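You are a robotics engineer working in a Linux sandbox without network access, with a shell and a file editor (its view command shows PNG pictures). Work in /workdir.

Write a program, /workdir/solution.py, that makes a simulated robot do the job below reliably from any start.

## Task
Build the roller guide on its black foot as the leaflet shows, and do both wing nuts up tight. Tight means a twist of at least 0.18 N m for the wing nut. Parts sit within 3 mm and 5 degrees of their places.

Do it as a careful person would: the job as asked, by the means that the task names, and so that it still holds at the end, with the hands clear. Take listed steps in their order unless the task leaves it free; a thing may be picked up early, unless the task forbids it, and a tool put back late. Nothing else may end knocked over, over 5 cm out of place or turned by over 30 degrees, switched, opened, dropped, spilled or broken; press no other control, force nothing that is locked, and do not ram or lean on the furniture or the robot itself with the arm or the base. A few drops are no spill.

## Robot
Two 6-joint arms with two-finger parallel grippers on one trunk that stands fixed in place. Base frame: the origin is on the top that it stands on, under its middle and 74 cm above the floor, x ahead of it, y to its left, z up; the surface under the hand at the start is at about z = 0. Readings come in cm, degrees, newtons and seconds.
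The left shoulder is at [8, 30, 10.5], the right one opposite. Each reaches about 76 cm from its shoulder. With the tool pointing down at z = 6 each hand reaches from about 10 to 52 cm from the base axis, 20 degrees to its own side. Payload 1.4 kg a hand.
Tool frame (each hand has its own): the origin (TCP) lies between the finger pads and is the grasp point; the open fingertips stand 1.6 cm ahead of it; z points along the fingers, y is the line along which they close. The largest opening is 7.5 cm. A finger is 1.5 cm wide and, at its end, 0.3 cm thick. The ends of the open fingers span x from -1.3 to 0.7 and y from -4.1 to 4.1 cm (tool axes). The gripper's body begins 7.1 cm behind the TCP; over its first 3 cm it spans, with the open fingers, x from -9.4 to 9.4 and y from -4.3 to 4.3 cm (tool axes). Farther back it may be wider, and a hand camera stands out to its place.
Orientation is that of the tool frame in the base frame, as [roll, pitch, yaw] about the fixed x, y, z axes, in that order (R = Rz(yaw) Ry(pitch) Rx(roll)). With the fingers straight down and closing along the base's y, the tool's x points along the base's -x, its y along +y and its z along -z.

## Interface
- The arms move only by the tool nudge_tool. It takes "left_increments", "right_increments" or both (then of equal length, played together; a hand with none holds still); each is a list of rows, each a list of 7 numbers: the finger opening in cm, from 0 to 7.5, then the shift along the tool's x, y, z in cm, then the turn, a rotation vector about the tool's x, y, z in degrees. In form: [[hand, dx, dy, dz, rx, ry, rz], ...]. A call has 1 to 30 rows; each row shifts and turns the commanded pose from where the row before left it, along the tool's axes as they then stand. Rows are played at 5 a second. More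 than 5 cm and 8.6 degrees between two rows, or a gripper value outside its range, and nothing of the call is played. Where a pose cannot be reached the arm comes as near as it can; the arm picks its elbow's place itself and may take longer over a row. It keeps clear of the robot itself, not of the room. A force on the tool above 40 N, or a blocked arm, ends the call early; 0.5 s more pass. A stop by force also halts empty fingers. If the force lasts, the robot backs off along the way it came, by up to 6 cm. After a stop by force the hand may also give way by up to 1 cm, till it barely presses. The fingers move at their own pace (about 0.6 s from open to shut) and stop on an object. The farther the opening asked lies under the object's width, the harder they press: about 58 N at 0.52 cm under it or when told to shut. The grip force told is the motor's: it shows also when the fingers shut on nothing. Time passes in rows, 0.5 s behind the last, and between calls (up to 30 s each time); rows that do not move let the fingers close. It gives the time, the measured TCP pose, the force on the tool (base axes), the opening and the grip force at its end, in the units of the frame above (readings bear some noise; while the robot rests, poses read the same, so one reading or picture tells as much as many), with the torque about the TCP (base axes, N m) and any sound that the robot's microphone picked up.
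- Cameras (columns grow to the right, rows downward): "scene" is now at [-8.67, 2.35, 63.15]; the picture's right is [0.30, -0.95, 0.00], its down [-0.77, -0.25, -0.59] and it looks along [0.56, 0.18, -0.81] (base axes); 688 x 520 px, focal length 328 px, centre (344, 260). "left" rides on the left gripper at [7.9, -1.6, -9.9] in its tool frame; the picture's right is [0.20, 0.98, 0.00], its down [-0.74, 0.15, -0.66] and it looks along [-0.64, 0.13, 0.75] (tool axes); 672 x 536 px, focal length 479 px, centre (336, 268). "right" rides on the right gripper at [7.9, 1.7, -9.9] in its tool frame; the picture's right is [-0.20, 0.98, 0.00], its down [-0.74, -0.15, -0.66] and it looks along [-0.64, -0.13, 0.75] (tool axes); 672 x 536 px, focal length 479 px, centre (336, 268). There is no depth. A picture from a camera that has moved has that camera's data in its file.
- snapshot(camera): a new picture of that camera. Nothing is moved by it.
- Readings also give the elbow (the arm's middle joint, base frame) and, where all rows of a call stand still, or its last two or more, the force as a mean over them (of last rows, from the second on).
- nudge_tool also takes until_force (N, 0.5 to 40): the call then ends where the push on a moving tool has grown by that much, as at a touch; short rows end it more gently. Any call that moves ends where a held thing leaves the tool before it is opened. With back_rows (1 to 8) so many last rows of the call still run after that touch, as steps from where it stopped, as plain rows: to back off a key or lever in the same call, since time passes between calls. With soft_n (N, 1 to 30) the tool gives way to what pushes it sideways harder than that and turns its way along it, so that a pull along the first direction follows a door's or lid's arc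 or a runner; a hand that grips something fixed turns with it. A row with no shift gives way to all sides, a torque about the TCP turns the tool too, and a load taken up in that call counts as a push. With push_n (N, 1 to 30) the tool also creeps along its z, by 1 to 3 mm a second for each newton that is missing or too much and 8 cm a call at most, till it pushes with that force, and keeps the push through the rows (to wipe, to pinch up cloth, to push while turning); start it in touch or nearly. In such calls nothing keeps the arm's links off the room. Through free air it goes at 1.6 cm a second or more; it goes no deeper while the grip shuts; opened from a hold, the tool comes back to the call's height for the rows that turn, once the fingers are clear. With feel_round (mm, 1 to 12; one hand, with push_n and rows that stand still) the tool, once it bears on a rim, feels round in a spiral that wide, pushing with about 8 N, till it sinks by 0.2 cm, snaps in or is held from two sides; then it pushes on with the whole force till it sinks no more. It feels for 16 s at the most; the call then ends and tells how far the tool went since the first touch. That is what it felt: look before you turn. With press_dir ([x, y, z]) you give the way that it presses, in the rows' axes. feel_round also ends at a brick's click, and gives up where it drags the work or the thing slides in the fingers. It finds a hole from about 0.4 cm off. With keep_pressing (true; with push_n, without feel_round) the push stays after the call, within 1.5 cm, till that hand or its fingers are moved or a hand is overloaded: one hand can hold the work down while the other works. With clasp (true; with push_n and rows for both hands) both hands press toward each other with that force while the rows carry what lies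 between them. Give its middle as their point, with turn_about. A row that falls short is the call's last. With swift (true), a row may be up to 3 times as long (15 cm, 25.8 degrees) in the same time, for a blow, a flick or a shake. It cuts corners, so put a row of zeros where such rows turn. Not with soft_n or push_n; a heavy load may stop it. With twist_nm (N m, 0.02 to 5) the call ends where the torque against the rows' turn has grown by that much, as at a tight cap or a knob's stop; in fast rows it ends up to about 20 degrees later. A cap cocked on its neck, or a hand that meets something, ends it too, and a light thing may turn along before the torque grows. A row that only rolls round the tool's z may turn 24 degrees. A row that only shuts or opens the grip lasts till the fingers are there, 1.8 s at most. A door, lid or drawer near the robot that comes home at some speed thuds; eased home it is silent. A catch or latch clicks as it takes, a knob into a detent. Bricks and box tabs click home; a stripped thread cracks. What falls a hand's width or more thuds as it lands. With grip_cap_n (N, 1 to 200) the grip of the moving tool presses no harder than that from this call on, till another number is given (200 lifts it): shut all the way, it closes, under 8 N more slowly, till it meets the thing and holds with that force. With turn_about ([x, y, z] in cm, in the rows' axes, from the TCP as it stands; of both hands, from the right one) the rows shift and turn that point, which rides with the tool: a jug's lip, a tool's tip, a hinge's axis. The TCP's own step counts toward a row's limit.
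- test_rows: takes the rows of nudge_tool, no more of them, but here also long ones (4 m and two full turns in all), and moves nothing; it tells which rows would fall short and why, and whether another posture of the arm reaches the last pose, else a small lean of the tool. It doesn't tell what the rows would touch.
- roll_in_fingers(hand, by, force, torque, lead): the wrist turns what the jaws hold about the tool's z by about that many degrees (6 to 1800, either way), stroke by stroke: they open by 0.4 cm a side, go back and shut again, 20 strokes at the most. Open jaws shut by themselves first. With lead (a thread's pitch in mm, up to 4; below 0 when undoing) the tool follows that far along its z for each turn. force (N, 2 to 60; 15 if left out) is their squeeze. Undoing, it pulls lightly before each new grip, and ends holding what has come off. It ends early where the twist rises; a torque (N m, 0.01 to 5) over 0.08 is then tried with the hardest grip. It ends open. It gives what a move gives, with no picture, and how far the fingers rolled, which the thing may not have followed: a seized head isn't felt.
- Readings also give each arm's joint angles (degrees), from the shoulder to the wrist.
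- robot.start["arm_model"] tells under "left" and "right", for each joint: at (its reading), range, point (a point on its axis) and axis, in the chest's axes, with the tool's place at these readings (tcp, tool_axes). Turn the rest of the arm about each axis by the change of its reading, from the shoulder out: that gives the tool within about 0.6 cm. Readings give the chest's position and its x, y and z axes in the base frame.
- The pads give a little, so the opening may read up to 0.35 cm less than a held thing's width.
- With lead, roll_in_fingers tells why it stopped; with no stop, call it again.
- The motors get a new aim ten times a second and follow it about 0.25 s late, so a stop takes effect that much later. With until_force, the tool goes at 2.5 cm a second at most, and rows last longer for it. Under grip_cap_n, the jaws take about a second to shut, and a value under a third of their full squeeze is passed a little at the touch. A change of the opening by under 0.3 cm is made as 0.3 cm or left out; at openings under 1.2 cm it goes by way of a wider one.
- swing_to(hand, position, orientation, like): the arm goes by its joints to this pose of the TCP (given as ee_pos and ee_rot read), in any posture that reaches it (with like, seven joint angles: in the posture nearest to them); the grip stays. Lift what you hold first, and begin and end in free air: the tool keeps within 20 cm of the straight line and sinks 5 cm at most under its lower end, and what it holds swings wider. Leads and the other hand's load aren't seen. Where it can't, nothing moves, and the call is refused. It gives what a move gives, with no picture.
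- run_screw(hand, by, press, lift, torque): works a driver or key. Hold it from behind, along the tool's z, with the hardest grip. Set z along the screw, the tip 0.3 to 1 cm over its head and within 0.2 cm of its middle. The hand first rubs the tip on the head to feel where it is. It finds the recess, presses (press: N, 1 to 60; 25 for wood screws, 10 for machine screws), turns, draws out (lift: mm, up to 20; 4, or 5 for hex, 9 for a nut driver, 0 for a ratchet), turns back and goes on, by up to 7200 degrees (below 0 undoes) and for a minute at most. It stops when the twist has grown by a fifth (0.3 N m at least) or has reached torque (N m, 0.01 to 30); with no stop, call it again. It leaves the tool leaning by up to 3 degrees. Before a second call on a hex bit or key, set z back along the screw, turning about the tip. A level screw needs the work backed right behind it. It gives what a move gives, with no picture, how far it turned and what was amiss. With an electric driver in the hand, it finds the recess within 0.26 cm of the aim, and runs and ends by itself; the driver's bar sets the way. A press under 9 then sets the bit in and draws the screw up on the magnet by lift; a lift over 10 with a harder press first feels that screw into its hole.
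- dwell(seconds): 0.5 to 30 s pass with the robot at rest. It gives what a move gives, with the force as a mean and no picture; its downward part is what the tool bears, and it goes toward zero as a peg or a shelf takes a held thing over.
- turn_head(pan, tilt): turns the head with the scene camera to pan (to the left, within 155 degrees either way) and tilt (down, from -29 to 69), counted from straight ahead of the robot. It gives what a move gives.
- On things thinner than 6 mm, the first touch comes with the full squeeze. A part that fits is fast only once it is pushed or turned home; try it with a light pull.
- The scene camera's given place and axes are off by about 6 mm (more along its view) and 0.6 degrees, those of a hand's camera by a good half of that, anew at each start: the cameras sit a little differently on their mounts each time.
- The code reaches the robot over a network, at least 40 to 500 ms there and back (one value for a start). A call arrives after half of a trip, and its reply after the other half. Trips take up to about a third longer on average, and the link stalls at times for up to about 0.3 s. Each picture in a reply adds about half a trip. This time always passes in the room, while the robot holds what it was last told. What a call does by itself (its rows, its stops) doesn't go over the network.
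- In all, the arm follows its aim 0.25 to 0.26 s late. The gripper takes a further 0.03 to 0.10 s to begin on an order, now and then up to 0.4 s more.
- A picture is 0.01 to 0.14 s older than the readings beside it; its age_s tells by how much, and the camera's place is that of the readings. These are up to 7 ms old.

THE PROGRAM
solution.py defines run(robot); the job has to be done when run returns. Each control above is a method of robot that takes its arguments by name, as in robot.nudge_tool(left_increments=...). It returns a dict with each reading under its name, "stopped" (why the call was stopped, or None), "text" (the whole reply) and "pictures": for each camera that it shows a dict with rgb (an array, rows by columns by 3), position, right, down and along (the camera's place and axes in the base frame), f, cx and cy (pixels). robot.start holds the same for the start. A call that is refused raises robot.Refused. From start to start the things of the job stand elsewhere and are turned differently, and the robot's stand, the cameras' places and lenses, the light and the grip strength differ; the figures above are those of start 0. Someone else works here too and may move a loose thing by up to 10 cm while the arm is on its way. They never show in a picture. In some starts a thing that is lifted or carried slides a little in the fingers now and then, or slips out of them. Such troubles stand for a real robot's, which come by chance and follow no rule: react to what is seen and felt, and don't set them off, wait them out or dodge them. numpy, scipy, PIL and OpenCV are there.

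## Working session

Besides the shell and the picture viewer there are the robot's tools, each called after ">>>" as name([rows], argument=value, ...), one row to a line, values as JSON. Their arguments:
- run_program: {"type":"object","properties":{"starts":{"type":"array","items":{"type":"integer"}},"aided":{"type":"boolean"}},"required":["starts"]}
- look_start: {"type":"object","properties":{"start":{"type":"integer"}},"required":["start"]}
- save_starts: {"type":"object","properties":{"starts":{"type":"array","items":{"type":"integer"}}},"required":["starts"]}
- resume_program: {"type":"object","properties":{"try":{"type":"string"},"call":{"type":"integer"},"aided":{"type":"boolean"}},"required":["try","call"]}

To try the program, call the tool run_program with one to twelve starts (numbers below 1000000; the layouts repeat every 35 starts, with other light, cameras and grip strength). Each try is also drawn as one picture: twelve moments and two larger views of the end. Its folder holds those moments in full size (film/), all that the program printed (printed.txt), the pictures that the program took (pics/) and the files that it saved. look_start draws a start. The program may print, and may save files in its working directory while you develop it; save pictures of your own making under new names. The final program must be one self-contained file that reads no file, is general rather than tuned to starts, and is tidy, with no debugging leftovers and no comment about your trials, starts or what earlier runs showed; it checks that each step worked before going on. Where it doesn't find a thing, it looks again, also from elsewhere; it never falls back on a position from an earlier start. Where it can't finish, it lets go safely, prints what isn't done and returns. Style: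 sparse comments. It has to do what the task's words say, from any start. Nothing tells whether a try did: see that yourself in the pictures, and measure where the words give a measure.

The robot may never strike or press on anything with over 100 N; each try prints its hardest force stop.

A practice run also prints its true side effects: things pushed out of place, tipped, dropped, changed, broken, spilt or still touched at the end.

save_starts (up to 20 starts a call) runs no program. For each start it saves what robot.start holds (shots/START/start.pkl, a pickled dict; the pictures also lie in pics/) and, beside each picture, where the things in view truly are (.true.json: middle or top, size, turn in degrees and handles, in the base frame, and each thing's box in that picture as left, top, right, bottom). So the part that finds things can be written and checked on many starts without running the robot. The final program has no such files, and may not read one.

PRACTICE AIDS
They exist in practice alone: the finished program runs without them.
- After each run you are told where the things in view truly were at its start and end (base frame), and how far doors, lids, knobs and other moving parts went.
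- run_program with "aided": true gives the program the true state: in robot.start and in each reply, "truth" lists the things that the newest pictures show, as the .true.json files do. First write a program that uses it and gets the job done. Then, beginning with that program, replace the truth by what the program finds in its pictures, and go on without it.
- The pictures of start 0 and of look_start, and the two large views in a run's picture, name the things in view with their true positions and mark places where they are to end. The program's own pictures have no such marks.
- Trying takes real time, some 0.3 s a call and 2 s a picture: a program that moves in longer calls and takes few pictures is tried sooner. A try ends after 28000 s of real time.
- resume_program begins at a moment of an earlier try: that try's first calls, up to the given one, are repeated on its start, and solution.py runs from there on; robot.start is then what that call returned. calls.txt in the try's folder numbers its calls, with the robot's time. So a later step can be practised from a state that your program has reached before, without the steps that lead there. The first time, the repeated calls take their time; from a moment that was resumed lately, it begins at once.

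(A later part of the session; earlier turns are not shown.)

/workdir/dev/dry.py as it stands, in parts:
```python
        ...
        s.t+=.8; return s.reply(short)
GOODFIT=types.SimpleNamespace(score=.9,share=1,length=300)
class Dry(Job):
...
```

>>> run_program(starts=[47,52,50,68,13,29,27,6,28,31,11,56], aided=true)

```text
start 47: the program ran to its end; ended at 100 s after 48 calls; force stops 0; side effects: none; picture: runs/033_start47/film.png
truly, at the start (base frame, cm): guide foot middle [29.7, 4.3, 3.4], turned 78.0 degrees; steel axle middle [53.0, 34.8, 3.1], turned -105.0 degrees; thrust washer middle [34.6, 37.8, 1.9], turned -88.0 degrees; bronze bush middle [9.8, 19.8, 1.4], turned 60.0 degrees; guide roller middle [40.9, 15.9, 1.3], turned -140.0 degrees; steel axle middle [51.8, 30.5, 3.1], turned -105.0 degrees; thrust washer middle [34.8, 32.8, 1.9], turned -88.0 degrees; bronze bush middle [21.5, 18.0, 1.4], turned 103.0 degrees; guide roller middle [24.9, -18.8, 1.3], turned -102.0 degrees; steel axle middle [50.7, 26.1, 3.1], turned -105.0 degrees; thrust washer middle [35.0, 27.9, 1.9], turned -88.0 degrees; bronze bush middle [52.8, -1.0, 1.4], turned 136.0 degrees; guide roller middle [15.2, -8.9, 1.3], turned 93.0 degrees; top rail middle [50.3, -21.7, 0.6], turned -83.0 degrees; spacer middle [27.0, -25.2, 1.6], turned 17.0 degrees; spacer middle [28.2, -36.3, 1.6], turned 166.0 degrees
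truly, at the end (base frame, cm): guide foot middle [29.7, 4.3, 3.4], turned 78.0 degrees; guide roller middle [40.9, 15.9, 1.3], turned -140.0 degrees; bronze bush middle [21.5, 18.0, 1.4], turned 103.0 degrees; guide roller middle [24.9, -18.8, 1.3], turned -102.0 degrees; steel axle middle [28.9, 0.8, 3.1], turned -131.0 degrees; thrust washer middle [35.0, 27.9, 1.9], turned -88.0 degrees; guide roller middle [15.2, -8.9, 1.3], turned 93.0 degrees; top rail middle [50.3, -21.7, 0.6], turned -83.0 degrees; spacer middle [27.0, -25.2, 1.6], turned 17.0 degrees; spacer middle [28.2, -36.3, 1.6], turned 166.0 degrees; wing nut middle [48.3, 10.6, 0.9], turned -88.0 degrees; wing nut middle [37.6, -24.0, 0.9], turned 160.0 degrees; spacer board middle [35.5, -16.0, 0.9], turned -90.0 degrees; bush board middle [37.8, 33.0, 1.0], turned -88.0 degrees; roller guide leaflet middle [66.4, -1.2, 13.3], turned -88.0 degrees; axle stand middle [51.8, 30.5, 1.1], turned -105.0 degrees
Traceback (most recent call last):
  File "solution.py", line 2432, in run
    try: _main(PROXY)
         ~~~~~^^^^^^^
  File "solution.py", line 2352, in run
    stage()
    ~~~~~^^
  File "solution.py", line 2039, in build
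    if not self.step():
           ~~~~~~~~~^^
  File "solution.py", line 2067, in step
    self.insert(arm, seat)
    ~~~~~~~~~~~^^^^^^^^^^^
  File "solution.py", line 2170, in insert
    self.release(arm, seat, spin)
    ~~~~~~~~~~~~^^^^^^^^^^^^^^^^^
  File "solution.py", line 2177, in release
    self.confirm(arm, part)
    ~~~~~~~~~~~~^^^^^^^^^^^
  File "solution.py", line 2191, in confirm
    scores += [fit.score] * (fit.length > 30)
              ~~~~~~~~~~~~^~~~~~~~~~~~~~~~~~~
TypeError: can't multiply sequence by non-int of type 'numpy.bool'
 48  100 cpu 14.09

start 52: the program ran to its end; ended at 118 s after 53 calls; force stops 0; side effects: none; picture: runs/033_start52/film.png
truly, at the start (base frame, cm): guide foot middle [12.6, 10.0, 3.4], turned -81.0 degrees; thrust washer middle [21.5, 52.6, 1.9], turned -119.0 degrees; bronze bush middle [54.1, 55.0, 1.4], turned -106.0 degrees; guide roller middle [44.4, 11.3, 1.3], turned -77.0 degrees; thrust washer middle [19.1, 48.2, 1.9], turned -119.0 degrees; bronze bush middle [34.1, 19.9, 1.4], turned -108.0 degrees; guide roller middle [28.0, 13.1, 1.3], turned -18.0 degrees; steel axle middle [43.5, 45.8, 3.1], turned -111.0 degrees; bronze bush middle [25.4, 25.5, 1.4], turned -85.0 degrees; guide roller middle [21.6, -22.2, 1.3], turned 21.0 degrees; top rail middle [55.3, -15.6, 0.6], turned -173.0 degrees; spacer middle [27.9, 20.2, 1.6], turned -125.0 degrees; spacer middle [29.2, 28.4, 1.6], turned 34.0 degrees; wing nut middle [44.5, 20.2, 0.9], turned 106.0 degrees; wing nut middle [39.2, 17.4, 0.9], turned 35.0 degrees; axle stand middle [45.1, 50.0, 1.1], turned -111.0 degrees
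truly, at the end (base frame, cm): guide foot middle [12.6, 10.0, 3.4], turned -81.0 degrees; guide roller middle [44.4, 11.3, 1.3], turned -77.0 degrees; steel axle middle [13.1, 6.5, 3.1], turned 144.0 degrees; bronze bush middle [25.4, 25.5, 1.4], turned -85.0 degrees; guide roller middle [21.6, -22.2, 1.3], turned 21.0 degrees; top rail middle [55.3, -15.6, 0.6], turned -173.0 degrees; spacer middle [27.9, 20.2, 1.6], turned -125.0 degrees; spacer board middle [35.5, -1.0, 0.9], turned -90.0 degrees; bush board middle [21.8, 46.8, 1.0], turned -119.0 degrees
Traceback (most recent call last):
  File "solution.py", line 2432, in run
    try: _main(PROXY)
         ~~~~~^^^^^^^
  File "solution.py", line 2352, in run
    stage()
    ~~~~~^^
  File "solution.py", line 2039, in build
    if not self.step():
           ~~~~~~~~~^^
  File "solution.py", line 2067, in step
    self.insert(arm, seat)
    ~~~~~~~~~~~^^^^^^^^^^^
  File "solution.py", line 2170, in insert
    self.release(arm, seat, spin)
    ~~~~~~~~~~~~^^^^^^^^^^^^^^^^^
  File "solution.py", line 2177, in release
    self.confirm(arm, part)
    ~~~~~~~~~~~~^^^^^^^^^^^
  File "solution.py", line 2191, in confirm
    scores += [fit.score] * (fit.length > 30)
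              ~~~~~~~~~~~~^~~~~~~~~~~~~~~~~~~
TypeError: can't multiply sequence by non-int of type 'numpy.bool'
 53  118 cpu 15.79

start 50: the program ran to its end; ended at 145 s after 79 calls; force stops 0; side effects: none; picture: runs/033_start50/film.png
truly, at the start (base frame, cm): guide foot middle [35.4, 27.8, 3.4], turned -163.0 degrees; steel axle middle [45.3, 52.2, 3.1], turned -98.0 degrees; thrust washer middle [26.9, 52.5, 1.9], turned -96.0 degrees; bronze bush middle [45.8, 37.2, 1.4], turned -87.0 degrees; guide roller middle [36.8, -27.1, 1.3], turned -21.0 degrees; steel axle middle [44.6, 47.8, 3.1], turned -98.0 degrees; thrust washer middle [26.4, 47.5, 1.9], turned -96.0 degrees; bronze bush middle [17.9, 33.9, 1.4], turned -20.0 degrees; guide roller middle [20.4, 14.5, 1.3], turned 121.0 degrees; steel axle middle [44.0, 43.3, 3.1], turned -98.0 degrees; thrust washer middle [25.9, 42.5, 1.9], turned -96.0 degrees; bronze bush middle [47.8, 57.8, 1.4], turned 158.0 degrees; guide roller middle [26.2, -5.0, 1.3], turned 125.0 degrees; top rail middle [23.8, 5.5, 0.6], turned -7.0 degrees; spacer middle [42.8, 16.1, 1.6], turned 60.0 degrees; spacer middle [39.2, -2.9, 2.4], turned -140.0 degrees
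truly, at the end (base frame, cm): guide foot middle [35.4, 27.8, 3.4], turned -163.0 degrees; steel axle middle [45.3, 52.2, 3.1], turned -98.0 degrees; bronze bush middle [45.8, 37.2, 1.4], turned -87.0 degrees; guide roller middle [36.8, -27.1, 1.3], turned -21.0 degrees; steel axle middle [38.8, 28.8, 3.1], turned -102.0 degrees; guide roller middle [20.4, 14.5, 1.3], turned 121.0 degrees; steel axle middle [43.9, 43.3, 3.1], turned -98.0 degrees; bronze bush middle [47.8, 57.8, 1.4], turned 158.0 degrees; guide roller middle [26.2, -5.0, 1.3], turned 125.0 degrees; top rail middle [23.8, 5.5, 0.6], turned -7.0 degrees; spacer middle [42.8, 16.1, 1.6], turned 60.0 degrees; spacer middle [39.2, -2.9, 2.4], turned -140.0 degrees; wing nut middle [12.3, -2.1, 0.9], turned 36.0 degrees; wing nut middle [48.2, 15.0, 0.9], turned -134.0 degrees; axle stand middle [44.6, 47.8, 1.1], turned -98.0 degrees; bush board middle [29.4, 47.2, 1.0], turned -96.0 degrees
Traceback (most recent call last):
  File "solution.py", line 2432, in run
    try: _main(PROXY)
         ~~~~~^^^^^^^
  File "solution.py", line 2352, in run
    stage()
    ~~~~~^^
  File "solution.py", line 2039, in build
    if not self.step():
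           ~~~~~~~~~^^
  File "solution.py", line 2067, in step
    self.insert(arm, seat)
    ~~~~~~~~~~~^^^^^^^^^^^
  File "solution.py", line 2170, in insert
    self.release(arm, seat, spin)
    ~~~~~~~~~~~~^^^^^^^^^^^^^^^^^
  File "solution.py", line 2177, in release
    self.confirm(arm, part)
    ~~~~~~~~~~~~^^^^^^^^^^^
  File "solution.py", line 2191, in confirm
    scores += [fit.score] * (fit.length > 30)
              ~~~~~~~~~~~~^~~~~~~~~~~~~~~~~~~
TypeError: can't multiply sequence by non-int of type 'numpy.bool'
 79  144 cpu 16.61

start 68: the program ran to its end; ended at 129 s after 67 calls; force stops 0; side effects: none; picture: runs/033_start68/film.png
truly, at the start (base frame, cm): guide foot middle [37.8, 20.3, 3.4], turned -42.0 degrees; steel axle middle [70.1, 34.3, 3.1], turned -104.0 degrees; thrust washer middle [53.3, 39.3, 1.9], turned -133.0 degrees; bronze bush middle [26.8, 38.9, 1.4], turned 57.0 degrees; guide roller middle [15.0, -8.8, 1.3], turned 51.0 degrees; steel axle middle [69.0, 29.9, 3.1], turned -104.0 degrees; thrust washer middle [49.9, 35.6, 1.9], turned -133.0 degrees; bronze bush middle [49.1, 27.2, 2.2], turned -158.0 degrees; guide roller middle [3.2, 12.5, 1.3], turned -74.0 degrees; steel axle middle [67.9, 25.5, 3.1], turned -104.0 degrees; thrust washer middle [46.5, 32.0, 1.9], turned -133.0 degrees; guide roller middle [24.5, -18.2, 1.3], turned -48.0 degrees; top rail middle [36.6, -16.4, 0.6], turned 139.0 degrees; spacer middle [16.2, -1.9, 1.6], turned -93.0 degrees; spacer middle [14.6, 8.8, 1.6], turned -54.0 degrees; wing nut middle [32.3, 14.0, 0.9], turned -95.0 degrees
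truly, at the end (base frame, cm): guide foot middle [37.8, 20.3, 3.4], turned -42.0 degrees; guide roller middle [15.0, -8.8, 1.3], turned 51.0 degrees; steel axle middle [68.8, 30.0, 3.1], turned -105.0 degrees; bronze bush middle [49.1, 27.2, 2.2], turned -158.0 degrees; guide roller middle [3.2, 12.5, 1.3], turned -74.0 degrees; steel axle middle [40.4, 17.9, 3.1], turned -130.0 degrees; guide roller middle [24.5, -18.2, 1.3], turned -48.0 degrees; top rail middle [36.6, -16.4, 0.6], turned 139.0 degrees; spacer middle [16.2, -1.9, 1.6], turned -93.0 degrees; spacer middle [14.6, 8.8, 1.6], turned -54.0 degrees; wing nut middle [32.3, 14.0, 0.9], turned -95.0 degrees; wing nut middle [19.5, 19.8, 0.9], turned 139.0 degrees; bush board middle [52.1, 33.6, 1.0], turned -133.0 degrees; spacer board middle [27.9, -1.1, 0.9], turned -135.0 degrees; roller guide leaflet middle [62.4, -4.0, 13.3], turned -130.0 degrees; axle stand middle [68.8, 30.1, 1.1], turned -105.0 degrees
Traceback (most recent call last):
  File "solution.py", line 2432, in run
    try: _main(PROXY)
         ~~~~~^^^^^^^
  File "solution.py", line 2352, in run
    stage()
    ~~~~~^^
  File "solution.py", line 2039, in build
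    if not self.step():
           ~~~~~~~~~^^
  File "solution.py", line 2067, in step
    self.insert(arm, seat)
    ~~~~~~~~~~~^^^^^^^^^^^
  File "solution.py", line 2170, in insert
    self.release(arm, seat, spin)
    ~~~~~~~~~~~~^^^^^^^^^^^^^^^^^
  File "solution.py", line 2177, in release
    self.confirm(arm, part)
    ~~~~~~~~~~~~^^^^^^^^^^^
  File "solution.py", line 2191, in confirm
    scores += [fit.score] * (fit.length > 30)
              ~~~~~~~~~~~~^~~~~~~~~~~~~~~~~~~
TypeError: can't multiply sequence by non-int of type 'numpy.bool'
 67  129 cpu 15.27

start 13: the program ran to its end; ended at 110 s after 53 calls; force stops 0; side effects: none; picture: runs/033_start13/film.png
truly, at the start (base frame, cm): guide foot middle [37.0, 22.5, 3.4], turned 180.0 degrees; steel axle middle [47.8, 44.5, 3.1], turned -80.0 degrees; guide roller middle [36.8, 11.6, 1.3], turned -28.0 degrees; thrust washer middle [28.5, 37.2, 1.9], turned -81.0 degrees; bronze bush middle [21.9, 34.8, 1.4], turned -114.0 degrees; guide roller middle [45.2, -4.3, 1.3], turned 94.0 degrees; steel axle middle [49.4, 35.6, 3.1], turned -80.0 degrees; thrust washer middle [29.3, 32.3, 1.9], turned -81.0 degrees; bronze bush middle [12.2, 20.0, 1.4], turned -113.0 degrees; guide roller middle [23.6, 20.5, 1.3], turned -179.0 degrees; top rail middle [27.1, -18.8, 0.6], turned 161.0 degrees; spacer middle [31.9, 6.2, 1.6], turned 131.0 degrees; spacer middle [38.9, -23.4, 1.6], turned -139.0 degrees; wing nut middle [28.2, -30.8, 0.9], turned 105.0 degrees; wing nut middle [26.1, 11.4, 0.9], turned 78.0 degrees; bush board middle [31.5, 37.7, 1.0], turned -81.0 degrees
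truly, at the end (base frame, cm): guide foot middle [37.0, 22.5, 3.4], turned 180.0 degrees; steel axle middle [40.6, 22.5, 3.1], turned -90.0 degrees; guide roller middle [36.8, 11.6, 1.3], turned -28.0 degrees; steel axle middle [48.6, 40.0, 3.1], turned -80.0 degrees; thrust washer middle [28.5, 37.2, 1.9], turned -81.0 degrees; bronze bush middle [21.9, 34.8, 1.4], turned -114.0 degrees; guide roller middle [45.2, -4.3, 1.3], turned 94.0 degrees; steel axle middle [49.4, 35.6, 3.1], turned -80.0 degrees; thrust washer middle [29.3, 32.3, 1.9], turned -81.0 degrees; bronze bush middle [12.2, 20.0, 1.4], turned -113.0 degrees; guide roller middle [23.6, 20.5, 1.3], turned -179.0 degrees; top rail middle [27.1, -18.8, 0.6], turned 161.0 degrees; spacer middle [31.9, 6.2, 1.6], turned 131.0 degrees; spacer middle [38.9, -23.4, 1.6], turned -139.0 degrees; wing nut middle [28.2, -30.8, 0.9], turned 105.0 degrees; wing nut middle [26.1, 11.4, 0.9], turned 78.0 degrees
Traceback (most recent call last):
  File "solution.py", line 2432, in run
    try: _main(PROXY)
         ~~~~~^^^^^^^
  File "solution.py", line 2352, in run
    stage()
    ~~~~~^^
  File "solution.py", line 2039, in build
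    if not self.step():
           ~~~~~~~~~^^
  File "solution.py", line 2067, in step
    self.insert(arm, seat)
    ~~~~~~~~~~~^^^^^^^^^^^
  File "solution.py", line 2170, in insert
    self.release(arm, seat, spin)
    ~~~~~~~~~~~~^^^^^^^^^^^^^^^^^
  File "solution.py", line 2177, in release
    self.confirm(arm, part)
    ~~~~~~~~~~~~^^^^^^^^^^^
  File "solution.py", line 2191, in confirm
    scores += [fit.score] * (fit.length > 30)
              ~~~~~~~~~~~~^~~~~~~~~~~~~~~~~~~
TypeError: can't multiply sequence by non-int of type 'numpy.bool'
 53  109 cpu 14.73

start 29: the program ran to its end; ended at 98 s after 47 calls; force stops 0; side effects: none; picture: runs/033_start29/film.png
truly, at the start (base frame, cm): guide foot middle [30.4, 6.2, 3.4], turned -157.0 degrees; steel axle middle [45.0, 36.5, 3.1], turned -91.0 degrees; thrust washer middle [27.8, 30.4, 1.9], turned -96.0 degrees; bronze bush middle [40.1, 21.7, 1.4], turned -178.0 degrees; guide roller middle [29.2, -31.5, 1.3], turned 132.0 degrees; steel axle middle [44.9, 32.0, 3.1], turned -91.0 degrees; thrust washer middle [27.3, 25.4, 1.9], turned -96.0 degrees; bronze bush middle [43.1, 7.8, 1.4], turned 13.0 degrees; guide roller middle [40.5, -32.8, 1.3], turned 24.0 degrees; steel axle middle [44.8, 27.5, 3.1], turned -91.0 degrees; thrust washer middle [26.7, 20.4, 1.9], turned -96.0 degrees; bronze bush middle [9.0, 14.9, 1.4], turned 22.0 degrees; top rail middle [46.7, -8.0, 0.6], turned -108.0 degrees; spacer middle [25.0, -4.2, 1.6], turned 11.0 degrees; spacer middle [39.0, -13.0, 1.6], turned 139.0 degrees; wing nut middle [12.8, -6.6, 0.9], turned -131.0 degrees
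truly, at the end (base frame, cm): guide foot middle [30.4, 6.2, 3.4], turned -157.0 degrees; thrust washer middle [27.8, 30.4, 1.9], turned -96.0 degrees; guide roller middle [29.2, -31.5, 1.3], turned 132.0 degrees; steel axle middle [44.9, 31.8, 3.1], turned -91.0 degrees; thrust washer middle [27.3, 25.4, 1.9], turned -96.0 degrees; bronze bush middle [43.1, 7.8, 1.4], turned 13.0 degrees; guide roller middle [40.5, -32.8, 1.3], turned 24.0 degrees; steel axle middle [33.7, 7.6, 3.1], turned -157.0 degrees; thrust washer middle [26.7, 20.4, 1.9], turned -96.0 degrees; bronze bush middle [9.0, 14.9, 1.4], turned 22.0 degrees; guide roller middle [20.9, -42.5, 1.3], turned -96.0 degrees; top rail middle [46.7, -8.0, 0.6], turned -108.0 degrees; spacer middle [25.0, -4.2, 1.6], turned 11.0 degrees; spacer middle [39.0, -13.0, 1.6], turned 139.0 degrees; wing nut middle [12.8, -6.6, 0.9], turned -131.0 degrees; bush board middle [30.2, 25.1, 1.0], turned -96.0 degrees
Traceback (most recent call last):
  File "solution.py", line 2432, in run
    try: _main(PROXY)
         ~~~~~^^^^^^^
  File "solution.py", line 2352, in run
    stage()
    ~~~~~^^
  File "solution.py", line 2039, in build
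    if not self.step():
           ~~~~~~~~~^^
  File "solution.py", line 2067, in step
    self.insert(arm, seat)
    ~~~~~~~~~~~^^^^^^^^^^^
  File "solution.py", line 2170, in insert
    self.release(arm, seat, spin)
    ~~~~~~~~~~~~^^^^^^^^^^^^^^^^^
  File "solution.py", line 2177, in release
    self.confirm(arm, part)
    ~~~~~~~~~~~~^^^^^^^^^^^
  File "solution.py", line 2191, in confirm
    scores += [fit.score] * (fit.length > 30)
              ~~~~~~~~~~~~^~~~~~~~~~~~~~~~~~~
TypeError: can't multiply sequence by non-int of type 'numpy.bool'
 47   98 cpu 15.11

start 27: the program ran to its end; ended at 124 s after 55 calls; force stops 0; side effects: none; picture: runs/033_start27/film.png
truly, at the start (base frame, cm): guide foot middle [28.3, -2.4, 3.4], turned -14.0 degrees; steel axle middle [44.2, 21.7, 3.1], turned -93.0 degrees; thrust washer middle [30.4, 25.4, 1.9], turned -97.0 degrees; bronze bush middle [36.6, 7.7, 1.4], turned 173.0 degrees; guide roller middle [19.7, 9.2, 1.3], turned 134.0 degrees; steel axle middle [44.0, 17.2, 3.1], turned -93.0 degrees; thrust washer middle [29.8, 20.5, 1.9], turned -97.0 degrees; bronze bush middle [13.7, 24.4, 1.4], turned -172.0 degrees; guide roller middle [55.5, -22.3, 1.3], turned -107.0 degrees; steel axle middle [43.8, 12.8, 3.1], turned -93.0 degrees; thrust washer middle [29.1, 15.5, 1.9], turned -97.0 degrees; bronze bush middle [29.9, 7.6, 1.4], turned -29.0 degrees; guide roller middle [23.3, -14.9, 1.3], turned 111.0 degrees; top rail middle [27.5, -33.9, 0.6], turned 107.0 degrees; spacer middle [46.0, -36.0, 1.6], turned 167.0 degrees; wing nut middle [42.0, 3.4, 0.9], turned 50.0 degrees
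truly, at the end (base frame, cm): guide foot middle [28.3, -2.4, 3.4], turned -14.0 degrees; steel axle middle [31.8, -3.2, 3.1], turned 179.0 degrees; thrust washer middle [30.4, 25.4, 1.9], turned -97.0 degrees; bronze bush middle [36.6, 7.7, 1.4], turned 173.0 degrees; guide roller middle [19.7, 9.2, 1.3], turned 134.0 degrees; steel axle middle [43.9, 17.3, 3.1], turned -93.0 degrees; thrust washer middle [29.8, 20.5, 1.9], turned -97.0 degrees; bronze bush middle [13.7, 24.4, 1.4], turned -172.0 degrees; guide roller middle [55.5, -22.3, 1.3], turned -107.0 degrees; thrust washer middle [29.1, 15.5, 1.9], turned -97.0 degrees; bronze bush middle [29.9, 7.6, 1.4], turned -29.0 degrees; guide roller middle [23.3, -14.9, 1.3], turned 111.0 degrees; top rail middle [27.5, -33.9, 0.6], turned 107.0 degrees; spacer middle [46.0, -36.0, 1.6], turned 167.0 degrees; spacer middle [24.8, -44.0, 1.6], turned -52.0 degrees; wing nut middle [42.0, 3.4, 0.9], turned 50.0 degrees
Traceback (most recent call last):
  File "solution.py", line 2432, in run
    try: _main(PROXY)
         ~~~~~^^^^^^^
  File "solution.py", line 2352, in run
    stage()
    ~~~~~^^
  File "solution.py", line 2039, in build
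    if not self.step():
           ~~~~~~~~~^^
  File "solution.py", line 2067, in step
    self.insert(arm, seat)
    ~~~~~~~~~~~^^^^^^^^^^^
  File "solution.py", line 2170, in insert
    self.release(arm, seat, spin)
    ~~~~~~~~~~~~^^^^^^^^^^^^^^^^^
  File "solution.py", line 2177, in release
    self.confirm(arm, part)
    ~~~~~~~~~~~~^^^^^^^^^^^
  File "solution.py", line 2191, in confirm
    scores += [fit.score] * (fit.length > 30)
              ~~~~~~~~~~~~^~~~~~~~~~~~~~~~~~~
TypeError: can't multiply sequence by non-int of type 'numpy.bool'
 55  124 cpu 15.26

start 6: the program ran to its end; ended at 113 s after 58 calls; force stops 0; side effects: none; picture: runs/033_start6/film.png
truly, at the start (base frame, cm): guide foot middle [31.6, 19.5, 3.4], turned 98.0 degrees; steel axle middle [49.2, 43.0, 3.1], turned -113.0 degrees; guide roller middle [44.2, -20.6, 1.3], turned 167.0 degrees; steel axle middle [47.4, 38.9, 3.1], turned -113.0 degrees; thrust washer middle [30.6, 43.3, 1.9], turned -79.0 degrees; bronze bush middle [34.1, 6.8, 1.4], turned -73.0 degrees; guide roller middle [35.9, -19.9, 1.3], turned 103.0 degrees; steel axle middle [45.6, 34.8, 3.1], turned -113.0 degrees; thrust washer middle [31.5, 38.4, 1.9], turned -79.0 degrees; bronze bush middle [52.3, 21.1, 1.4], turned 88.0 degrees; guide roller middle [28.4, 0.0, 1.3], turned 92.0 degrees; top rail middle [46.9, 2.3, 0.6], turned -71.0 degrees; spacer middle [17.3, -25.7, 1.6], turned 64.0 degrees; spacer middle [13.3, 10.7, 1.6], turned 54.0 degrees; wing nut middle [7.4, 13.7, 0.9], turned 126.0 degrees; wing nut middle [20.3, -21.2, 0.9], turned 143.0 degrees
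truly, at the end (base frame, cm): guide foot middle [31.6, 19.5, 3.4], turned 98.0 degrees; guide roller middle [44.2, -20.6, 1.3], turned 167.0 degrees; bronze bush middle [34.1, 6.8, 1.4], turned -73.0 degrees; guide roller middle [35.9, -19.9, 1.3], turned 103.0 degrees; steel axle middle [32.0, 16.0, 3.1], turned 158.0 degrees; thrust washer middle [31.5, 38.4, 1.9], turned -79.0 degrees; guide roller middle [28.4, 0.0, 1.3], turned 92.0 degrees; top rail middle [46.9, 2.3, 0.6], turned -71.0 degrees; spacer middle [17.3, -25.7, 1.6], turned 64.0 degrees; spacer middle [13.3, 10.7, 1.6], turned 54.0 degrees; wing nut middle [7.4, 13.7, 0.9], turned 126.0 degrees; wing nut middle [20.3, -21.2, 0.9], turned 143.0 degrees; spacer board middle [35.5, -6.0, 0.9], turned -90.0 degrees; axle stand middle [47.3, 38.9, 1.1], turned -114.0 degrees; bush board middle [33.5, 43.9, 1.0], turned -79.0 degrees; roller guide leaflet middle [65.8, 26.2, 13.3], turned -91.0 degrees
Traceback (most recent call last):
  File "solution.py", line 2432, in run
    try: _main(PROXY)
         ~~~~~^^^^^^^
  File "solution.py", line 2352, in run
    stage()
    ~~~~~^^
  File "solution.py", line 2039, in build
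    if not self.step():
           ~~~~~~~~~^^
  File "solution.py", line 2067, in step
    self.insert(arm, seat)
    ~~~~~~~~~~~^^^^^^^^^^^
  File "solution.py", line 2170, in insert
    self.release(arm, seat, spin)
    ~~~~~~~~~~~~^^^^^^^^^^^^^^^^^
  File "solution.py", line 2177, in release
    self.confirm(arm, part)
    ~~~~~~~~~~~~^^^^^^^^^^^
  File "solution.py", line 2191, in confirm
    scores += [fit.score] * (fit.length > 30)
              ~~~~~~~~~~~~^~~~~~~~~~~~~~~~~~~
TypeError: can't multiply sequence by non-int of type 'numpy.bool'
 58  112 cpu 15.33

start 28: the program ran to its end; ended at 609 s after 290 calls; force stops 0; side effects: rg axle3 is still touched; picture: runs/033_start28/film.png
truly, at the start (base frame, cm): guide foot middle [49.7, 14.1, 3.4], turned -53.0 degrees; steel axle middle [70.7, 26.8, 3.1], turned -137.0 degrees; thrust washer middle [58.8, 41.0, 1.9], turned -152.0 degrees; bronze bush middle [39.9, 11.3, 1.4], turned -151.0 degrees; guide roller middle [41.3, 27.3, 1.3], turned 34.0 degrees; steel axle middle [67.4, 23.7, 3.1], turned -137.0 degrees; thrust washer middle [54.4, 38.7, 1.9], turned -152.0 degrees; bronze bush middle [65.9, 31.9, 1.4], turned 146.0 degrees; guide roller middle [20.3, 2.0, 1.3], turned 54.0 degrees; steel axle middle [64.1, 20.6, 3.1], turned -137.0 degrees; thrust washer middle [49.9, 36.3, 1.9], turned -152.0 degrees; bronze bush middle [36.0, 45.6, 1.4], turned -26.0 degrees; guide roller middle [45.9, 5.5, 1.3], turned -147.0 degrees; top rail middle [37.9, -19.0, 0.6], turned 2.0 degrees; spacer middle [26.8, 18.2, 1.6], turned -45.0 degrees; spacer middle [15.8, -21.9, 1.6], turned -154.0 degrees
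truly, at the end (base frame, cm): guide foot middle [49.7, 14.1, 3.4], turned -53.0 degrees; bronze bush middle [39.9, 11.3, 1.4], turned -151.0 degrees; guide roller middle [41.3, 27.3, 1.3], turned 34.0 degrees; steel axle middle [67.2, 23.7, 3.1], turned -138.0 degrees; guide roller middle [20.3, 2.0, 1.3], turned 54.0 degrees; steel axle middle [51.3, 11.6, 9.9], turned -141.0 degrees; guide roller middle [45.9, 5.5, 1.3], turned -147.0 degrees; top rail middle [37.9, -19.0, 0.6], turned 2.0 degrees; spacer middle [26.8, 18.2, 1.6], turned -45.0 degrees; spacer middle [15.8, -21.9, 1.6], turned -154.0 degrees; wing nut middle [30.1, 11.4, 0.9], turned -102.0 degrees; wing nut middle [41.0, -4.6, 0.9], turned -91.0 degrees; roller guide leaflet middle [66.0, -2.8, 13.3], turned -133.0 degrees; axle stand middle [67.2, 23.7, 1.1], turned -138.0 degrees; spacer board middle [27.9, -1.1, 0.9], turned -135.0 degrees; chuck stand middle [-52.2, -61.0, 3.9], turned -135.0 degrees
Gave up: no room to set the axle down
Gave up: no room to set the axle down
Not done: fit a axle, fit a axle, fit a axle, fit a washer, fit a washer, fit a washer, fit a bush, fit a bush, fit a bush, fit a roller, fit a roller, fit a roller, fit a spacer, fit a spacer, fit a rail, fit a nut, fit a nut
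290  608 cpu 34.13

start 31: the program ran to its end; ended at 95 s after 46 calls; force stops 0; side effects: none; picture: runs/033_start31/film.png
truly, at the start (base frame, cm): guide foot middle [32.8, 7.0, 3.4], turned 102.0 degrees; steel axle middle [42.3, 45.1, 3.1], turned -70.0 degrees; bronze bush middle [40.2, 25.4, 1.4], turned -150.0 degrees; guide roller middle [43.6, 7.0, 1.3], turned 0.0 degrees; steel axle middle [43.9, 40.8, 3.1], turned -70.0 degrees; thrust washer middle [20.6, 36.4, 1.9], turned -69.0 degrees; bronze bush middle [18.2, 13.4, 1.4], turned 21.0 degrees; guide roller middle [7.9, 2.2, 1.3], turned -165.0 degrees; steel axle middle [45.4, 36.6, 3.1], turned -70.0 degrees; thrust washer middle [22.4, 31.8, 1.9], turned -69.0 degrees; bronze bush middle [29.1, 21.2, 1.4], turned -135.0 degrees; guide roller middle [15.4, 4.8, 1.3], turned 23.0 degrees; top rail middle [39.6, -34.1, 0.6], turned 15.0 degrees; spacer middle [42.7, 0.6, 1.6], turned -107.0 degrees; spacer middle [18.0, -17.7, 1.6], turned 150.0 degrees; wing nut middle [40.3, -24.8, 0.9], turned 90.0 degrees
truly, at the end (base frame, cm): guide foot middle [32.8, 7.0, 3.4], turned 102.0 degrees; bronze bush middle [40.2, 25.4, 1.4], turned -150.0 degrees; guide roller middle [43.6, 7.0, 1.3], turned 0.0 degrees; steel axle middle [33.6, 3.5, 3.1], turned -168.0 degrees; bronze bush middle [18.2, 13.4, 1.4], turned 21.0 degrees; guide roller middle [7.9, 2.2, 1.3], turned -165.0 degrees; thrust washer middle [22.4, 31.8, 1.9], turned -69.0 degrees; bronze bush middle [29.1, 21.2, 1.4], turned -135.0 degrees; guide roller middle [15.4, 4.8, 1.3], turned 23.0 degrees; top rail middle [39.6, -34.1, 0.6], turned 15.0 degrees; spacer middle [42.7, 0.6, 1.6], turned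 -107.0 degrees; spacer middle [18.0, -17.7, 1.6], turned 150.0 degrees; wing nut middle [40.3, -24.8, 0.9], turned 90.0 degrees; wing nut middle [26.2, -13.6, 0.9], turned 58.0 degrees; spacer board middle [35.5, -11.0, 0.9], turned -90.0 degrees; roller guide leaflet middle [63.3, 10.1, 13.3], turned -94.0 degrees
Traceback (most recent call last):
  File "solution.py", line 2432, in run
    try: _main(PROXY)
         ~~~~~^^^^^^^
  File "solution.py", line 2352, in run
    stage()
    ~~~~~^^
  File "solution.py", line 2039, in build
    if not self.step():
           ~~~~~~~~~^^
  File "solution.py", line 2067, in step
    self.insert(arm, seat)
    ~~~~~~~~~~~^^^^^^^^^^^
  File "solution.py", line 2170, in insert
    self.release(arm, seat, spin)
    ~~~~~~~~~~~~^^^^^^^^^^^^^^^^^
  File "solution.py", line 2177, in release
    self.confirm(arm, part)
    ~~~~~~~~~~~~^^^^^^^^^^^
  File "solution.py", line 2191, in confirm
    scores += [fit.score] * (fit.length > 30)
              ~~~~~~~~~~~~^~~~~~~~~~~~~~~~~~~
TypeError: can't multiply sequence by non-int of type 'numpy.bool'
 46   95 cpu 14.69

start 11: the program ran to its end; ended at 99 s after 45 calls; force stops 0; side effects: none; picture: runs/033_start11/film.png
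truly, at the start (base frame, cm): guide foot middle [20.4, 12.2, 3.4], turned 128.0 degrees; steel axle middle [39.3, 40.5, 3.1], turned -78.0 degrees; bronze bush middle [38.4, 24.9, 1.4], turned -52.0 degrees; guide roller middle [14.3, -17.1, 1.3], turned 52.0 degrees; steel axle middle [40.2, 36.1, 3.1], turned -78.0 degrees; guide roller middle [39.8, 10.7, 1.3], turned 51.0 degrees; steel axle middle [41.2, 31.7, 3.1], turned -78.0 degrees; thrust washer middle [22.7, 34.6, 1.9], turned -107.0 degrees; bronze bush middle [36.9, 17.2, 1.4], turned 127.0 degrees; guide roller middle [54.4, -13.3, 1.3], turned -15.0 degrees; top rail middle [39.0, -11.2, 0.6], turned -89.0 degrees; spacer middle [44.5, -20.5, 1.6], turned -122.0 degrees; spacer middle [45.0, 2.2, 1.6], turned 63.0 degrees; wing nut middle [38.4, 4.3, 0.9], turned -51.0 degrees; wing nut middle [28.2, -29.8, 0.9], turned 132.0 degrees; axle stand middle [40.2, 36.1, 1.1], turned -78.0 degrees
truly, at the end (base frame, cm): guide foot middle [20.4, 12.2, 3.4], turned 128.0 degrees; bronze bush middle [38.4, 24.9, 1.4], turned -52.0 degrees; guide roller middle [14.3, -17.1, 1.3], turned 52.0 degrees; guide roller middle [39.8, 10.7, 1.3], turned 51.0 degrees; steel axle middle [22.5, 9.3, 3.1], turned -158.0 degrees; thrust washer middle [22.7, 34.6, 1.9], turned -107.0 degrees; bronze bush middle [36.9, 17.2, 1.4], turned 127.0 degrees; guide roller middle [54.4, -13.3, 1.3], turned -15.0 degrees; top rail middle [39.0, -11.2, 0.6], turned -89.0 degrees; spacer middle [44.5, -20.5, 1.6], turned -122.0 degrees; spacer middle [45.0, 2.2, 1.6], turned 63.0 degrees; wing nut middle [38.4, 4.3, 0.9], turned -51.0 degrees; wing nut middle [28.2, -29.8, 0.9], turned 132.0 degrees; spacer board middle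 [30.5, -11.0, 0.9], turned -90.0 degrees; bush board middle [27.0, 38.5, 1.0], turned -107.0 degrees; axle stand middle [40.2, 36.2, 1.1], turned -78.0 degrees
Traceback (most recent call last):
  File "solution.py", line 2432, in run
    try: _main(PROXY)
         ~~~~~^^^^^^^
  File "solution.py", line 2352, in run
    stage()
    ~~~~~^^
  File "solution.py", line 2039, in build
    if not self.step():
           ~~~~~~~~~^^
  File "solution.py", line 2067, in step
    self.insert(arm, seat)
    ~~~~~~~~~~~^^^^^^^^^^^
  File "solution.py", line 2170, in insert
    self.release(arm, seat, spin)
    ~~~~~~~~~~~~^^^^^^^^^^^^^^^^^
  File "solution.py", line 2177, in release
    self.confirm(arm, part)
    ~~~~~~~~~~~~^^^^^^^^^^^
  File "solution.py", line 2191, in confirm
    scores += [fit.score] * (fit.length > 30)
              ~~~~~~~~~~~~^~~~~~~~~~~~~~~~~~~
TypeError: can't multiply sequence by non-int of type 'numpy.bool'
 45   99 cpu 14.50

start 56: the program ran to its end; ended at 94 s after 46 calls; force stops 0; side effects: none; picture: runs/033_start56/film.png
truly, at the start (base frame, cm): guide foot middle [18.9, 22.6, 3.4], turned 92.0 degrees; steel axle middle [44.7, 34.2, 3.1], turned -86.0 degrees; thrust washer middle [30.5, 34.2, 1.9], turned -97.0 degrees; guide roller middle [28.5, -24.2, 1.3], turned 147.0 degrees; steel axle middle [45.1, 29.7, 3.1], turned -86.0 degrees; thrust washer middle [29.9, 29.2, 1.9], turned -97.0 degrees; bronze bush middle [41.1, 29.6, 0.7], turned 82.0 degrees; guide roller middle [28.6, -15.6, 1.3], turned 123.0 degrees; steel axle middle [45.4, 25.2, 3.1], turned -86.0 degrees; thrust washer middle [29.3, 24.2, 1.9], turned -97.0 degrees; bronze bush middle [35.1, 29.2, 2.2], turned -110.0 degrees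; guide roller middle [30.3, -2.2, 1.3], turned 144.0 degrees; top rail middle [41.6, 8.6, 0.6], turned 121.0 degrees; spacer middle [25.1, 1.9, 1.6], turned -58.0 degrees; spacer middle [45.5, -12.5, 1.6], turned 95.0 degrees; wing nut middle [43.8, -5.0, 0.9], turned 98.0 degrees
truly, at the end (base frame, cm): guide foot middle [18.9, 22.6, 3.4], turned 92.0 degrees; guide roller middle [28.5, -24.2, 1.3], turned 147.0 degrees; thrust washer middle [29.9, 29.2, 1.9], turned -97.0 degrees; guide roller middle [28.6, -15.6, 1.3], turned 123.0 degrees; steel axle middle [19.0, 19.0, 3.1], turned -163.0 degrees; thrust washer middle [29.3, 24.2, 1.9], turned -97.0 degrees; guide roller middle [30.3, -2.2, 1.3], turned 144.0 degrees; top rail middle [41.6, 8.6, 0.6], turned 121.0 degrees; spacer middle [25.1, 1.9, 1.6], turned -58.0 degrees; spacer middle [45.5, -12.5, 1.6], turned 95.0 degrees; wing nut middle [43.8, -5.0, 0.9], turned 98.0 degrees; wing nut middle [52.4, -18.8, 0.9], turned 28.0 degrees; bush board middle [32.9, 28.8, 1.0], turned -97.0 degrees; spacer board middle [35.5, -16.0, 0.9], turned -90.0 degrees
Traceback (most recent call last):
  File "solution.py", line 2432, in run
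    try: _main(PROXY)
         ~~~~~^^^^^^^
  File "solution.py", line 2352, in run
    stage()
    ~~~~~^^
  File "solution.py", line 2039, in build
    if not self.step():
           ~~~~~~~~~^^
  File "solution.py", line 2067, in step
    self.insert(arm, seat)
    ~~~~~~~~~~~^^^^^^^^^^^
  File "solution.py", line 2170, in insert
    self.release(arm, seat, spin)
    ~~~~~~~~~~~~^^^^^^^^^^^^^^^^^
  File "solution.py", line 2177, in release
    self.confirm(arm, part)
    ~~~~~~~~~~~~^^^^^^^^^^^
  File "solution.py", line 2191, in confirm
    scores += [fit.score] * (fit.length > 30)
              ~~~~~~~~~~~~^~~~~~~~~~~~~~~~~~~
TypeError: can't multiply sequence by non-int of type 'numpy.bool'
 46   93 cpu 15.79
```

```bash
cd /workdir; sed -i 's/scores += \[fit.score\] \* (fit.length > 30)/if fit.length > 30:\n                scores.append(fit.score)/' dev/src/k_job.py; sed -i 's/score=.9,share=1,length=300/score=np.float64(.9),share=np.float64(1),length=np.float64(300)/' dev/dry.py; cut -c1-150 runs/033_start28/say.txt | head -150
```

```text
 12   30 survey lea(67,-3)1.0 sta(70,23)0.6 boa(58,35)0.6 foo(51,13)0.9 tra(29,-2)0.9 spa(27,-4)0.0 spa(31,-0)0.0 rai(39,-20)0.9 bus(41,10)0.9 rol(47,
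 12   30 plan axle [66.396 19.708  3.1  ] left cost 2.6 tilt 40 goal [52.953 10.059  0.45 ]
 15   48    see foot 0.88/1930/0.8 [ 5.1  0.1  0.   0.   0.  -0. ] 
 17   51    see foot 0.86/1688/1.1 [ 1.1  0.2 -0.   0.   0.   0.9] 
 19   56    see foot 0.90/1398/2.2 [ 1.1  1.  -0.   0.  -0.   0. ] 
 21   60    see foot 0.84/1512/1.2 [-0.2  0.1  0.   0.  -0.   0.2] 
 23   64    see foot 0.92/1387/1.8 [-0.4  0.2  0.  -0.   0.  -0.1] 
 25   68    see foot 0.89/1833/1.5 [-0.1 -0.1  0.   0.   0.   0. ] 
 27   72    see foot 0.85/2128/2.5 [-0.2  0.6 -0.   0.   0.  -0.1] 
 29   76    see stand 0.77/388/1.9 [-4.4  8.2 -0.  -0.1  0.   0.1] 
 29   76    see leaflet 1.00/455/0.5 [-4.2  1.5 -0.   0.1  0.  -0.4] 
 29   76    see foot 0.00/0/0.0 [0. 0. 0. 0. 0. 0.] 
 29   76    see board 0.00/0/0.0 [0. 0. 0. 0. 0. 0.] 
 29   76    see axle 0.90/199/1.2 [-0.8 -0.6 -0.  -0.  -0.3  0. ] 
 29   76    see axle 0.95/169/0.7 [ 0.2 -0.4  0.   0.2  0.3  0. ] 
 29   76    see bush 0.96/96/0.7 [-6.5  0.5  0.   0.   0.   0. ] 
 29   76    see axle 0.92/203/1.9 [-1.4 -0.9 -0.  -0.5 -0.3  0. ] 
 29   76 replan left cost 1.2 tilt 40 goal [53.076 10.202  0.448]
 33   84    see axle 0.92/256/1.0 [ 0.   0.1  0.   0.1  0.  -0. ] 
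 33   84 at grasp [-2.719  1.006 -3.843]
 37   92    see axle 0.91/258/0.5 [ 0.   0.  -0.   0.1 -0.1 -0. ] 
 37   92 at grasp [ 0.072 -0.382  0.183]
 38   94 shut 0.65 [-0.83  0.07  1.29]
 40   96    see axle 0.96/251/0.8 [ 0.2  0.3 -0.2  0.3 -0.2 -0. ] 
 40   96 in hand [ 0.024  0.616  0.06   0.593  0.016 -0.004]
 42  101    see axle 0.85/250/1.1 [ 0.2 -0.4 -0.  -0.2 -0.   0. ] 
 42  101    see foot 0.87/452/1.6 [-0.1  0.2 -0.   0.  -0.  -0.1] 
 42  101    miss [ 0.4 -0.4 73.9  0.1  0.1]
 45  106    see axle 0.86/250/0.7 [-0.   0.1 -0.   0.1  0.  -0. ] 
 45  106    see foot 0.83/1284/6.7 [ 0.4 -1.2  0.  -0.   0.   0.1] 
 45  106    miss [-2.7  0.4 28.4  1.2  0.8]
 45  106    aim [0.681 1.584]
 46  110    aim [0.98  0.317]
 47  112    aim [-1.288  0.369]
 48  114    aim [ 1.666 -0.008]
 49  116    aim [ 0.825 -0.734]
 50  119    aim [0.461 0.957]
 51  121    aim [ 0.541 -0.212]
 52  124 sunk [0. 0.] [ 0.2  0.9 14.3 -0.4  0.4] [-3.81  1.21  1.72]
 54  126    see axle 0.85/258/0.3 [ 1.9 -1.7 -1.2 -1.9 -2.5  0. ] DRIFT 0.25
 54  126    see foot 0.85/1399/2.3 [ 0.1 -0.1  0.  -0.   0.   0. ] 
 54  126    miss [ 1.9  0.3 20.5  0.7  2.1]
 56  129    see axle 0.81/258/1.9 [ 0.4 -0.8 -0.3  0.4  0.6  0.8] 
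 56  129    see foot 0.80/1298/1.4 [-0.1  0.1 -0.   0.  -0.  -0. ] 
 56  129    miss [-2.2 -2.4 27.4  0.9  0.2]
 56  129    aim [ 0.166 -1.087]
 57  133    aim [ 1.425 -0.743]
 58  135    aim [-0.618 -0.026]
 59  138 sunk [0.17 0.  ] [-1.5 -0.9 12.8 -0.4 -0.7] [-3.    0.85  2.07]
 61  140    see axle 0.88/258/0.8 [-0.1  0.1  0.1 -0.4 -0.2  0.2] 
 61  140    see foot 0.84/1380/3.9 [-0.3  0.3  0.  -0.   0.  -0.2] 
 61  140    miss [ 3.4  0.2 22.1 -0.6 -0.3]
 63  143    see axle 0.91/246/1.8 [-0.9  0.7  1.2  0.7  1.   1.7] DRIFT 0.10
 63  143    see foot 0.82/1280/4.2 [ 0.4 -0.5 -0.   0.  -0.   0.2] 
 63  143    miss [-0.4  0.7 29.5  0.6 -0.3]
 63  143    aim [0.891 0.512]
 64  147    aim [-1.591  0.77 ]
 65  149    aim [0.233 0.402]
 66  152 sunk [-0.17  0.  ] [ 1.3  1.7 14.1 -0.9 -1.1] [-1.99  0.4   2.21]
 68  154    see axle 0.91/246/0.7 [-0.1  0.2  0.   0.2  0.1  0.1] 
 68  154    see foot 0.85/1388/1.4 [-0.1 -0.1  0.  -0.   0.  -0. ] 
 68  154    miss [ 2.9  2.2 23.5 -1.2 -0.8]
 70  158    see axle 0.88/246/0.5 [-0.1  0.1  0.   0.   0.1  0.3] 
 70  158    see foot 0.84/1305/1.2 [ 0.1  0.1 -0.   0.  -0.  -0.1] 
 70  158    miss [-0.7 -1.1 27.9  1.3  0.8]
 70  158    aim [ 3.569 -2.393]
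 71  161    aim [0.737 1.139]
 72  163    aim [0.933 1.186]
 73  165    aim [1.13 0.06]
 74  168    aim [ 1.019 -1.598]
 75  170    aim [ 0.165 -0.668]
 76  173 sunk [0.34 0.  ] [-2.6 -1.7 13.9  0.5  0.5] [-4.1   1.31  1.5 ]
 78  175    see axle 0.88/246/0.4 [-0.   0.   0.   0.1  0.  -0.3] 
 78  175    see foot 0.86/1399/1.8 [-0.  -0.1  0.  -0.   0.  -0. ] 
 78  175    miss [ 2.5  0.7 22.  -0.9 -0.4]
 80  178    see axle 0.89/246/0.3 [-0.   0.   0.   0.   0.  -0.1] 
 80  178    see foot 0.83/1301/1.8 [-0. -0. -0.  0. -0.  0.] 
 80  178    miss [-0.7 -1.4 27.9  1.2  0.8]
 80  178    aim [1.464 0.086]
 81  182    aim [ 0.513 -0.132]
 82  185 sunk [0.051 0.153] [-0.3 -0.9 14.3 -0.1  0.3] [-4.88  1.66  1.32]
 84  187    see axle 0.88/246/0.4 [-0.   0.1  0.   0.1  0.  -0.2] 
 84  187    see foot 0.87/1398/2.7 [-0.2  0.2  0.  -0.   0.  -0.1] 
 84  187    miss [ 3.   0.2 22.8 -1.1 -0.5]
 86  190    see axle 0.90/247/0.3 [-0.  -0.   0.   0.   0.  -0.3] 
 86  190    see foot 0.83/1278/2.7 [ 0.2 -0.4 -0.   0.  -0.   0.1] 
 86  190    miss [-1.8 -0.5 28.2  1.4  0.9]
 86  190    aim [ 0.206 -1.33 ]
 87  193    aim [1.869 0.116]
 88  196    aim [0.888 0.183]
 89  198    aim [ 0.563 -0.59 ]
 90  201 sunk [ 0.051 -0.153] [-0.6  2.2 14.5  0.1 -0.1] [-5.27  1.67  1.88]
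 92  203    see axle 0.87/247/0.2 [-0.   0.   0.  -0.  -0.  -0.1] 
 92  203    see foot 0.86/1402/1.5 [ 0.1 -0.2  0.  -0.   0.   0. ] 
 92  203    miss [ 2.3  1.5 22.2 -0.7 -0.5]
 94  206    see axle 0.89/247/0.1 [-0.  0.  0.  0.  0.  0.] 
 94  206    see foot 0.85/1305/2.6 [-0.1  0.3 -0.   0.  -0.  -0.1] 
 94  206    miss [-1.2 -1.6 27.6  1.3  0.9]
 94  206    aim [-3.231  0.71 ]
 95  209    aim [1.575 0.512]
 96  212    aim [ 0.765 -0.69 ]
 97  214    aim [0.695 0.118]
 98  217 sunk [-0.34  0.  ] [ 3.   2.2 14.6 -0.6 -0.2] [-4.27  1.65  1.3 ]
100  219    see axle 0.91/247/0.2 [ 0. -0. -0. -0. -0.  0.] 
100  219    see foot 0.86/1396/1.8 [-0.1  0.2  0.  -0.   0.  -0. ] 
100  219    miss [ 2.5  1.  25.2 -0.7 -0.5]
102  222    see axle 0.92/246/0.2 [ 0.  -0.   0.  -0.  -0.   0.1] 
102  222    see foot 0.82/1280/2.6 [ 0.2 -0.3 -0.   0.  -0.   0.1] 
102  222    miss [-0.9 -0.7 28.8  1.3  0.9]
102  222    aim [ 0.944 -0.551]
103  225    aim [0.331 0.339]
104  228 sunk [0. 0.] [-0.1  0.7 14.4  0.1  0.2] [-0.94  0.39  2.51]
106  231    see axle 0.86/247/0.3 [-0.  0.  0.  0.  0. -0.] 
106  231    see foot 0.87/1410/2.0 [ 0.1 -0.1  0.  -0.   0.  -0. ] 
106  231    miss [ 2.2  1.2 23.7 -0.8 -0.4]
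108  234    see axle 0.89/247/0.2 [-0. -0. -0. -0.  0. -0.] 
108  234    see foot 0.83/1251/2.1 [-0.2  0.1 -0.   0.  -0.   0. ] 
108  234    miss [-0.8 -2.  30.2  1.5  1. ]
108  234    aim [ 3.007 -1.415]
109  237    aim [ 1.062 -0.236]
110  239    aim [0.187 0.014]
111  243 sunk [0.255 0.136] [-1.9 -2.  13.7  0.4  0.3] [-4.35  1.15  1.65]
113  245    see axle 0.85/247/0.2 [-0.  0.  0. -0. -0. -0.] 
113  245    see foot 0.86/1393/4.8 [-0.5  0.7  0.  -0.   0.  -0.2] 
113  245    miss [ 3.3  0.1 22.4 -0.8 -0.3]
115  248    see axle 0.89/247/0.2 [-0.   0.  -0.   0.   0.  -0.1] 
115  248    see foot 0.83/1285/6.6 [ 0.6 -0.8 -0.   0.  -0.   0.3] 
115  248    miss [-1.4  0.3 28.5  1.3  0.6]
115  248    aim [ 3.061 -1.851]
116  251    aim [ 1.34 -0.05]
117  254    aim [-0.415 -0.144]
118  257 sunk [ 0.255 -0.136] [-3.4 -0.7 14.   0.5  0.2] [-3.99  2.2   1.7 ]
119  259 SETBACK the axle did not go on
122  264    see axle 0.94/247/0.6 [-0.   0.   0.  -0.   0.  -0.2] 
122  264    see foot 0.83/529/0.6 [-0.   0.1 -0.   0.  -0.  -0. ] 
122  264    miss [ 1.1  1.  75.  -0.5 -0.4]
125  269    see axle 0.88/247/0.2 [-0.   0.  -0.   0.   0.  -0.1] 
125  269    see foot 0.79/1196/2.8 [ 0.5  0.3 -0.   0.  -0.  -0.2] 
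125  269    miss [-1.1 -2.2 28.3  1.2  1.1]
125  269    aim [-0.433 -1.203]
126  272    aim [1.036 0.555]
127  274    aim [0.753 0.261]
128  277    aim [-1.286  0.21 ]
129  279    aim [-0.5    1.009]
130  281    aim [ 1.579 -0.179]
131  284    aim [ 2.382 -1.013]
132  286    aim [ 0.906 -0.058]
133  289 sunk [0. 0.] [-0.1  0.7 14.6 -0.1 -0.1] [-3.79  0.96  1.9 ]
135  291    see axle 0.86/247/0.2 [ 0.  -0.  -0.  -0.   0.   0.1] 
135  291    see foot 0.83/1432/2.0 [-0.2 -0.1  0.  -0.   0.  -0. ] 
```

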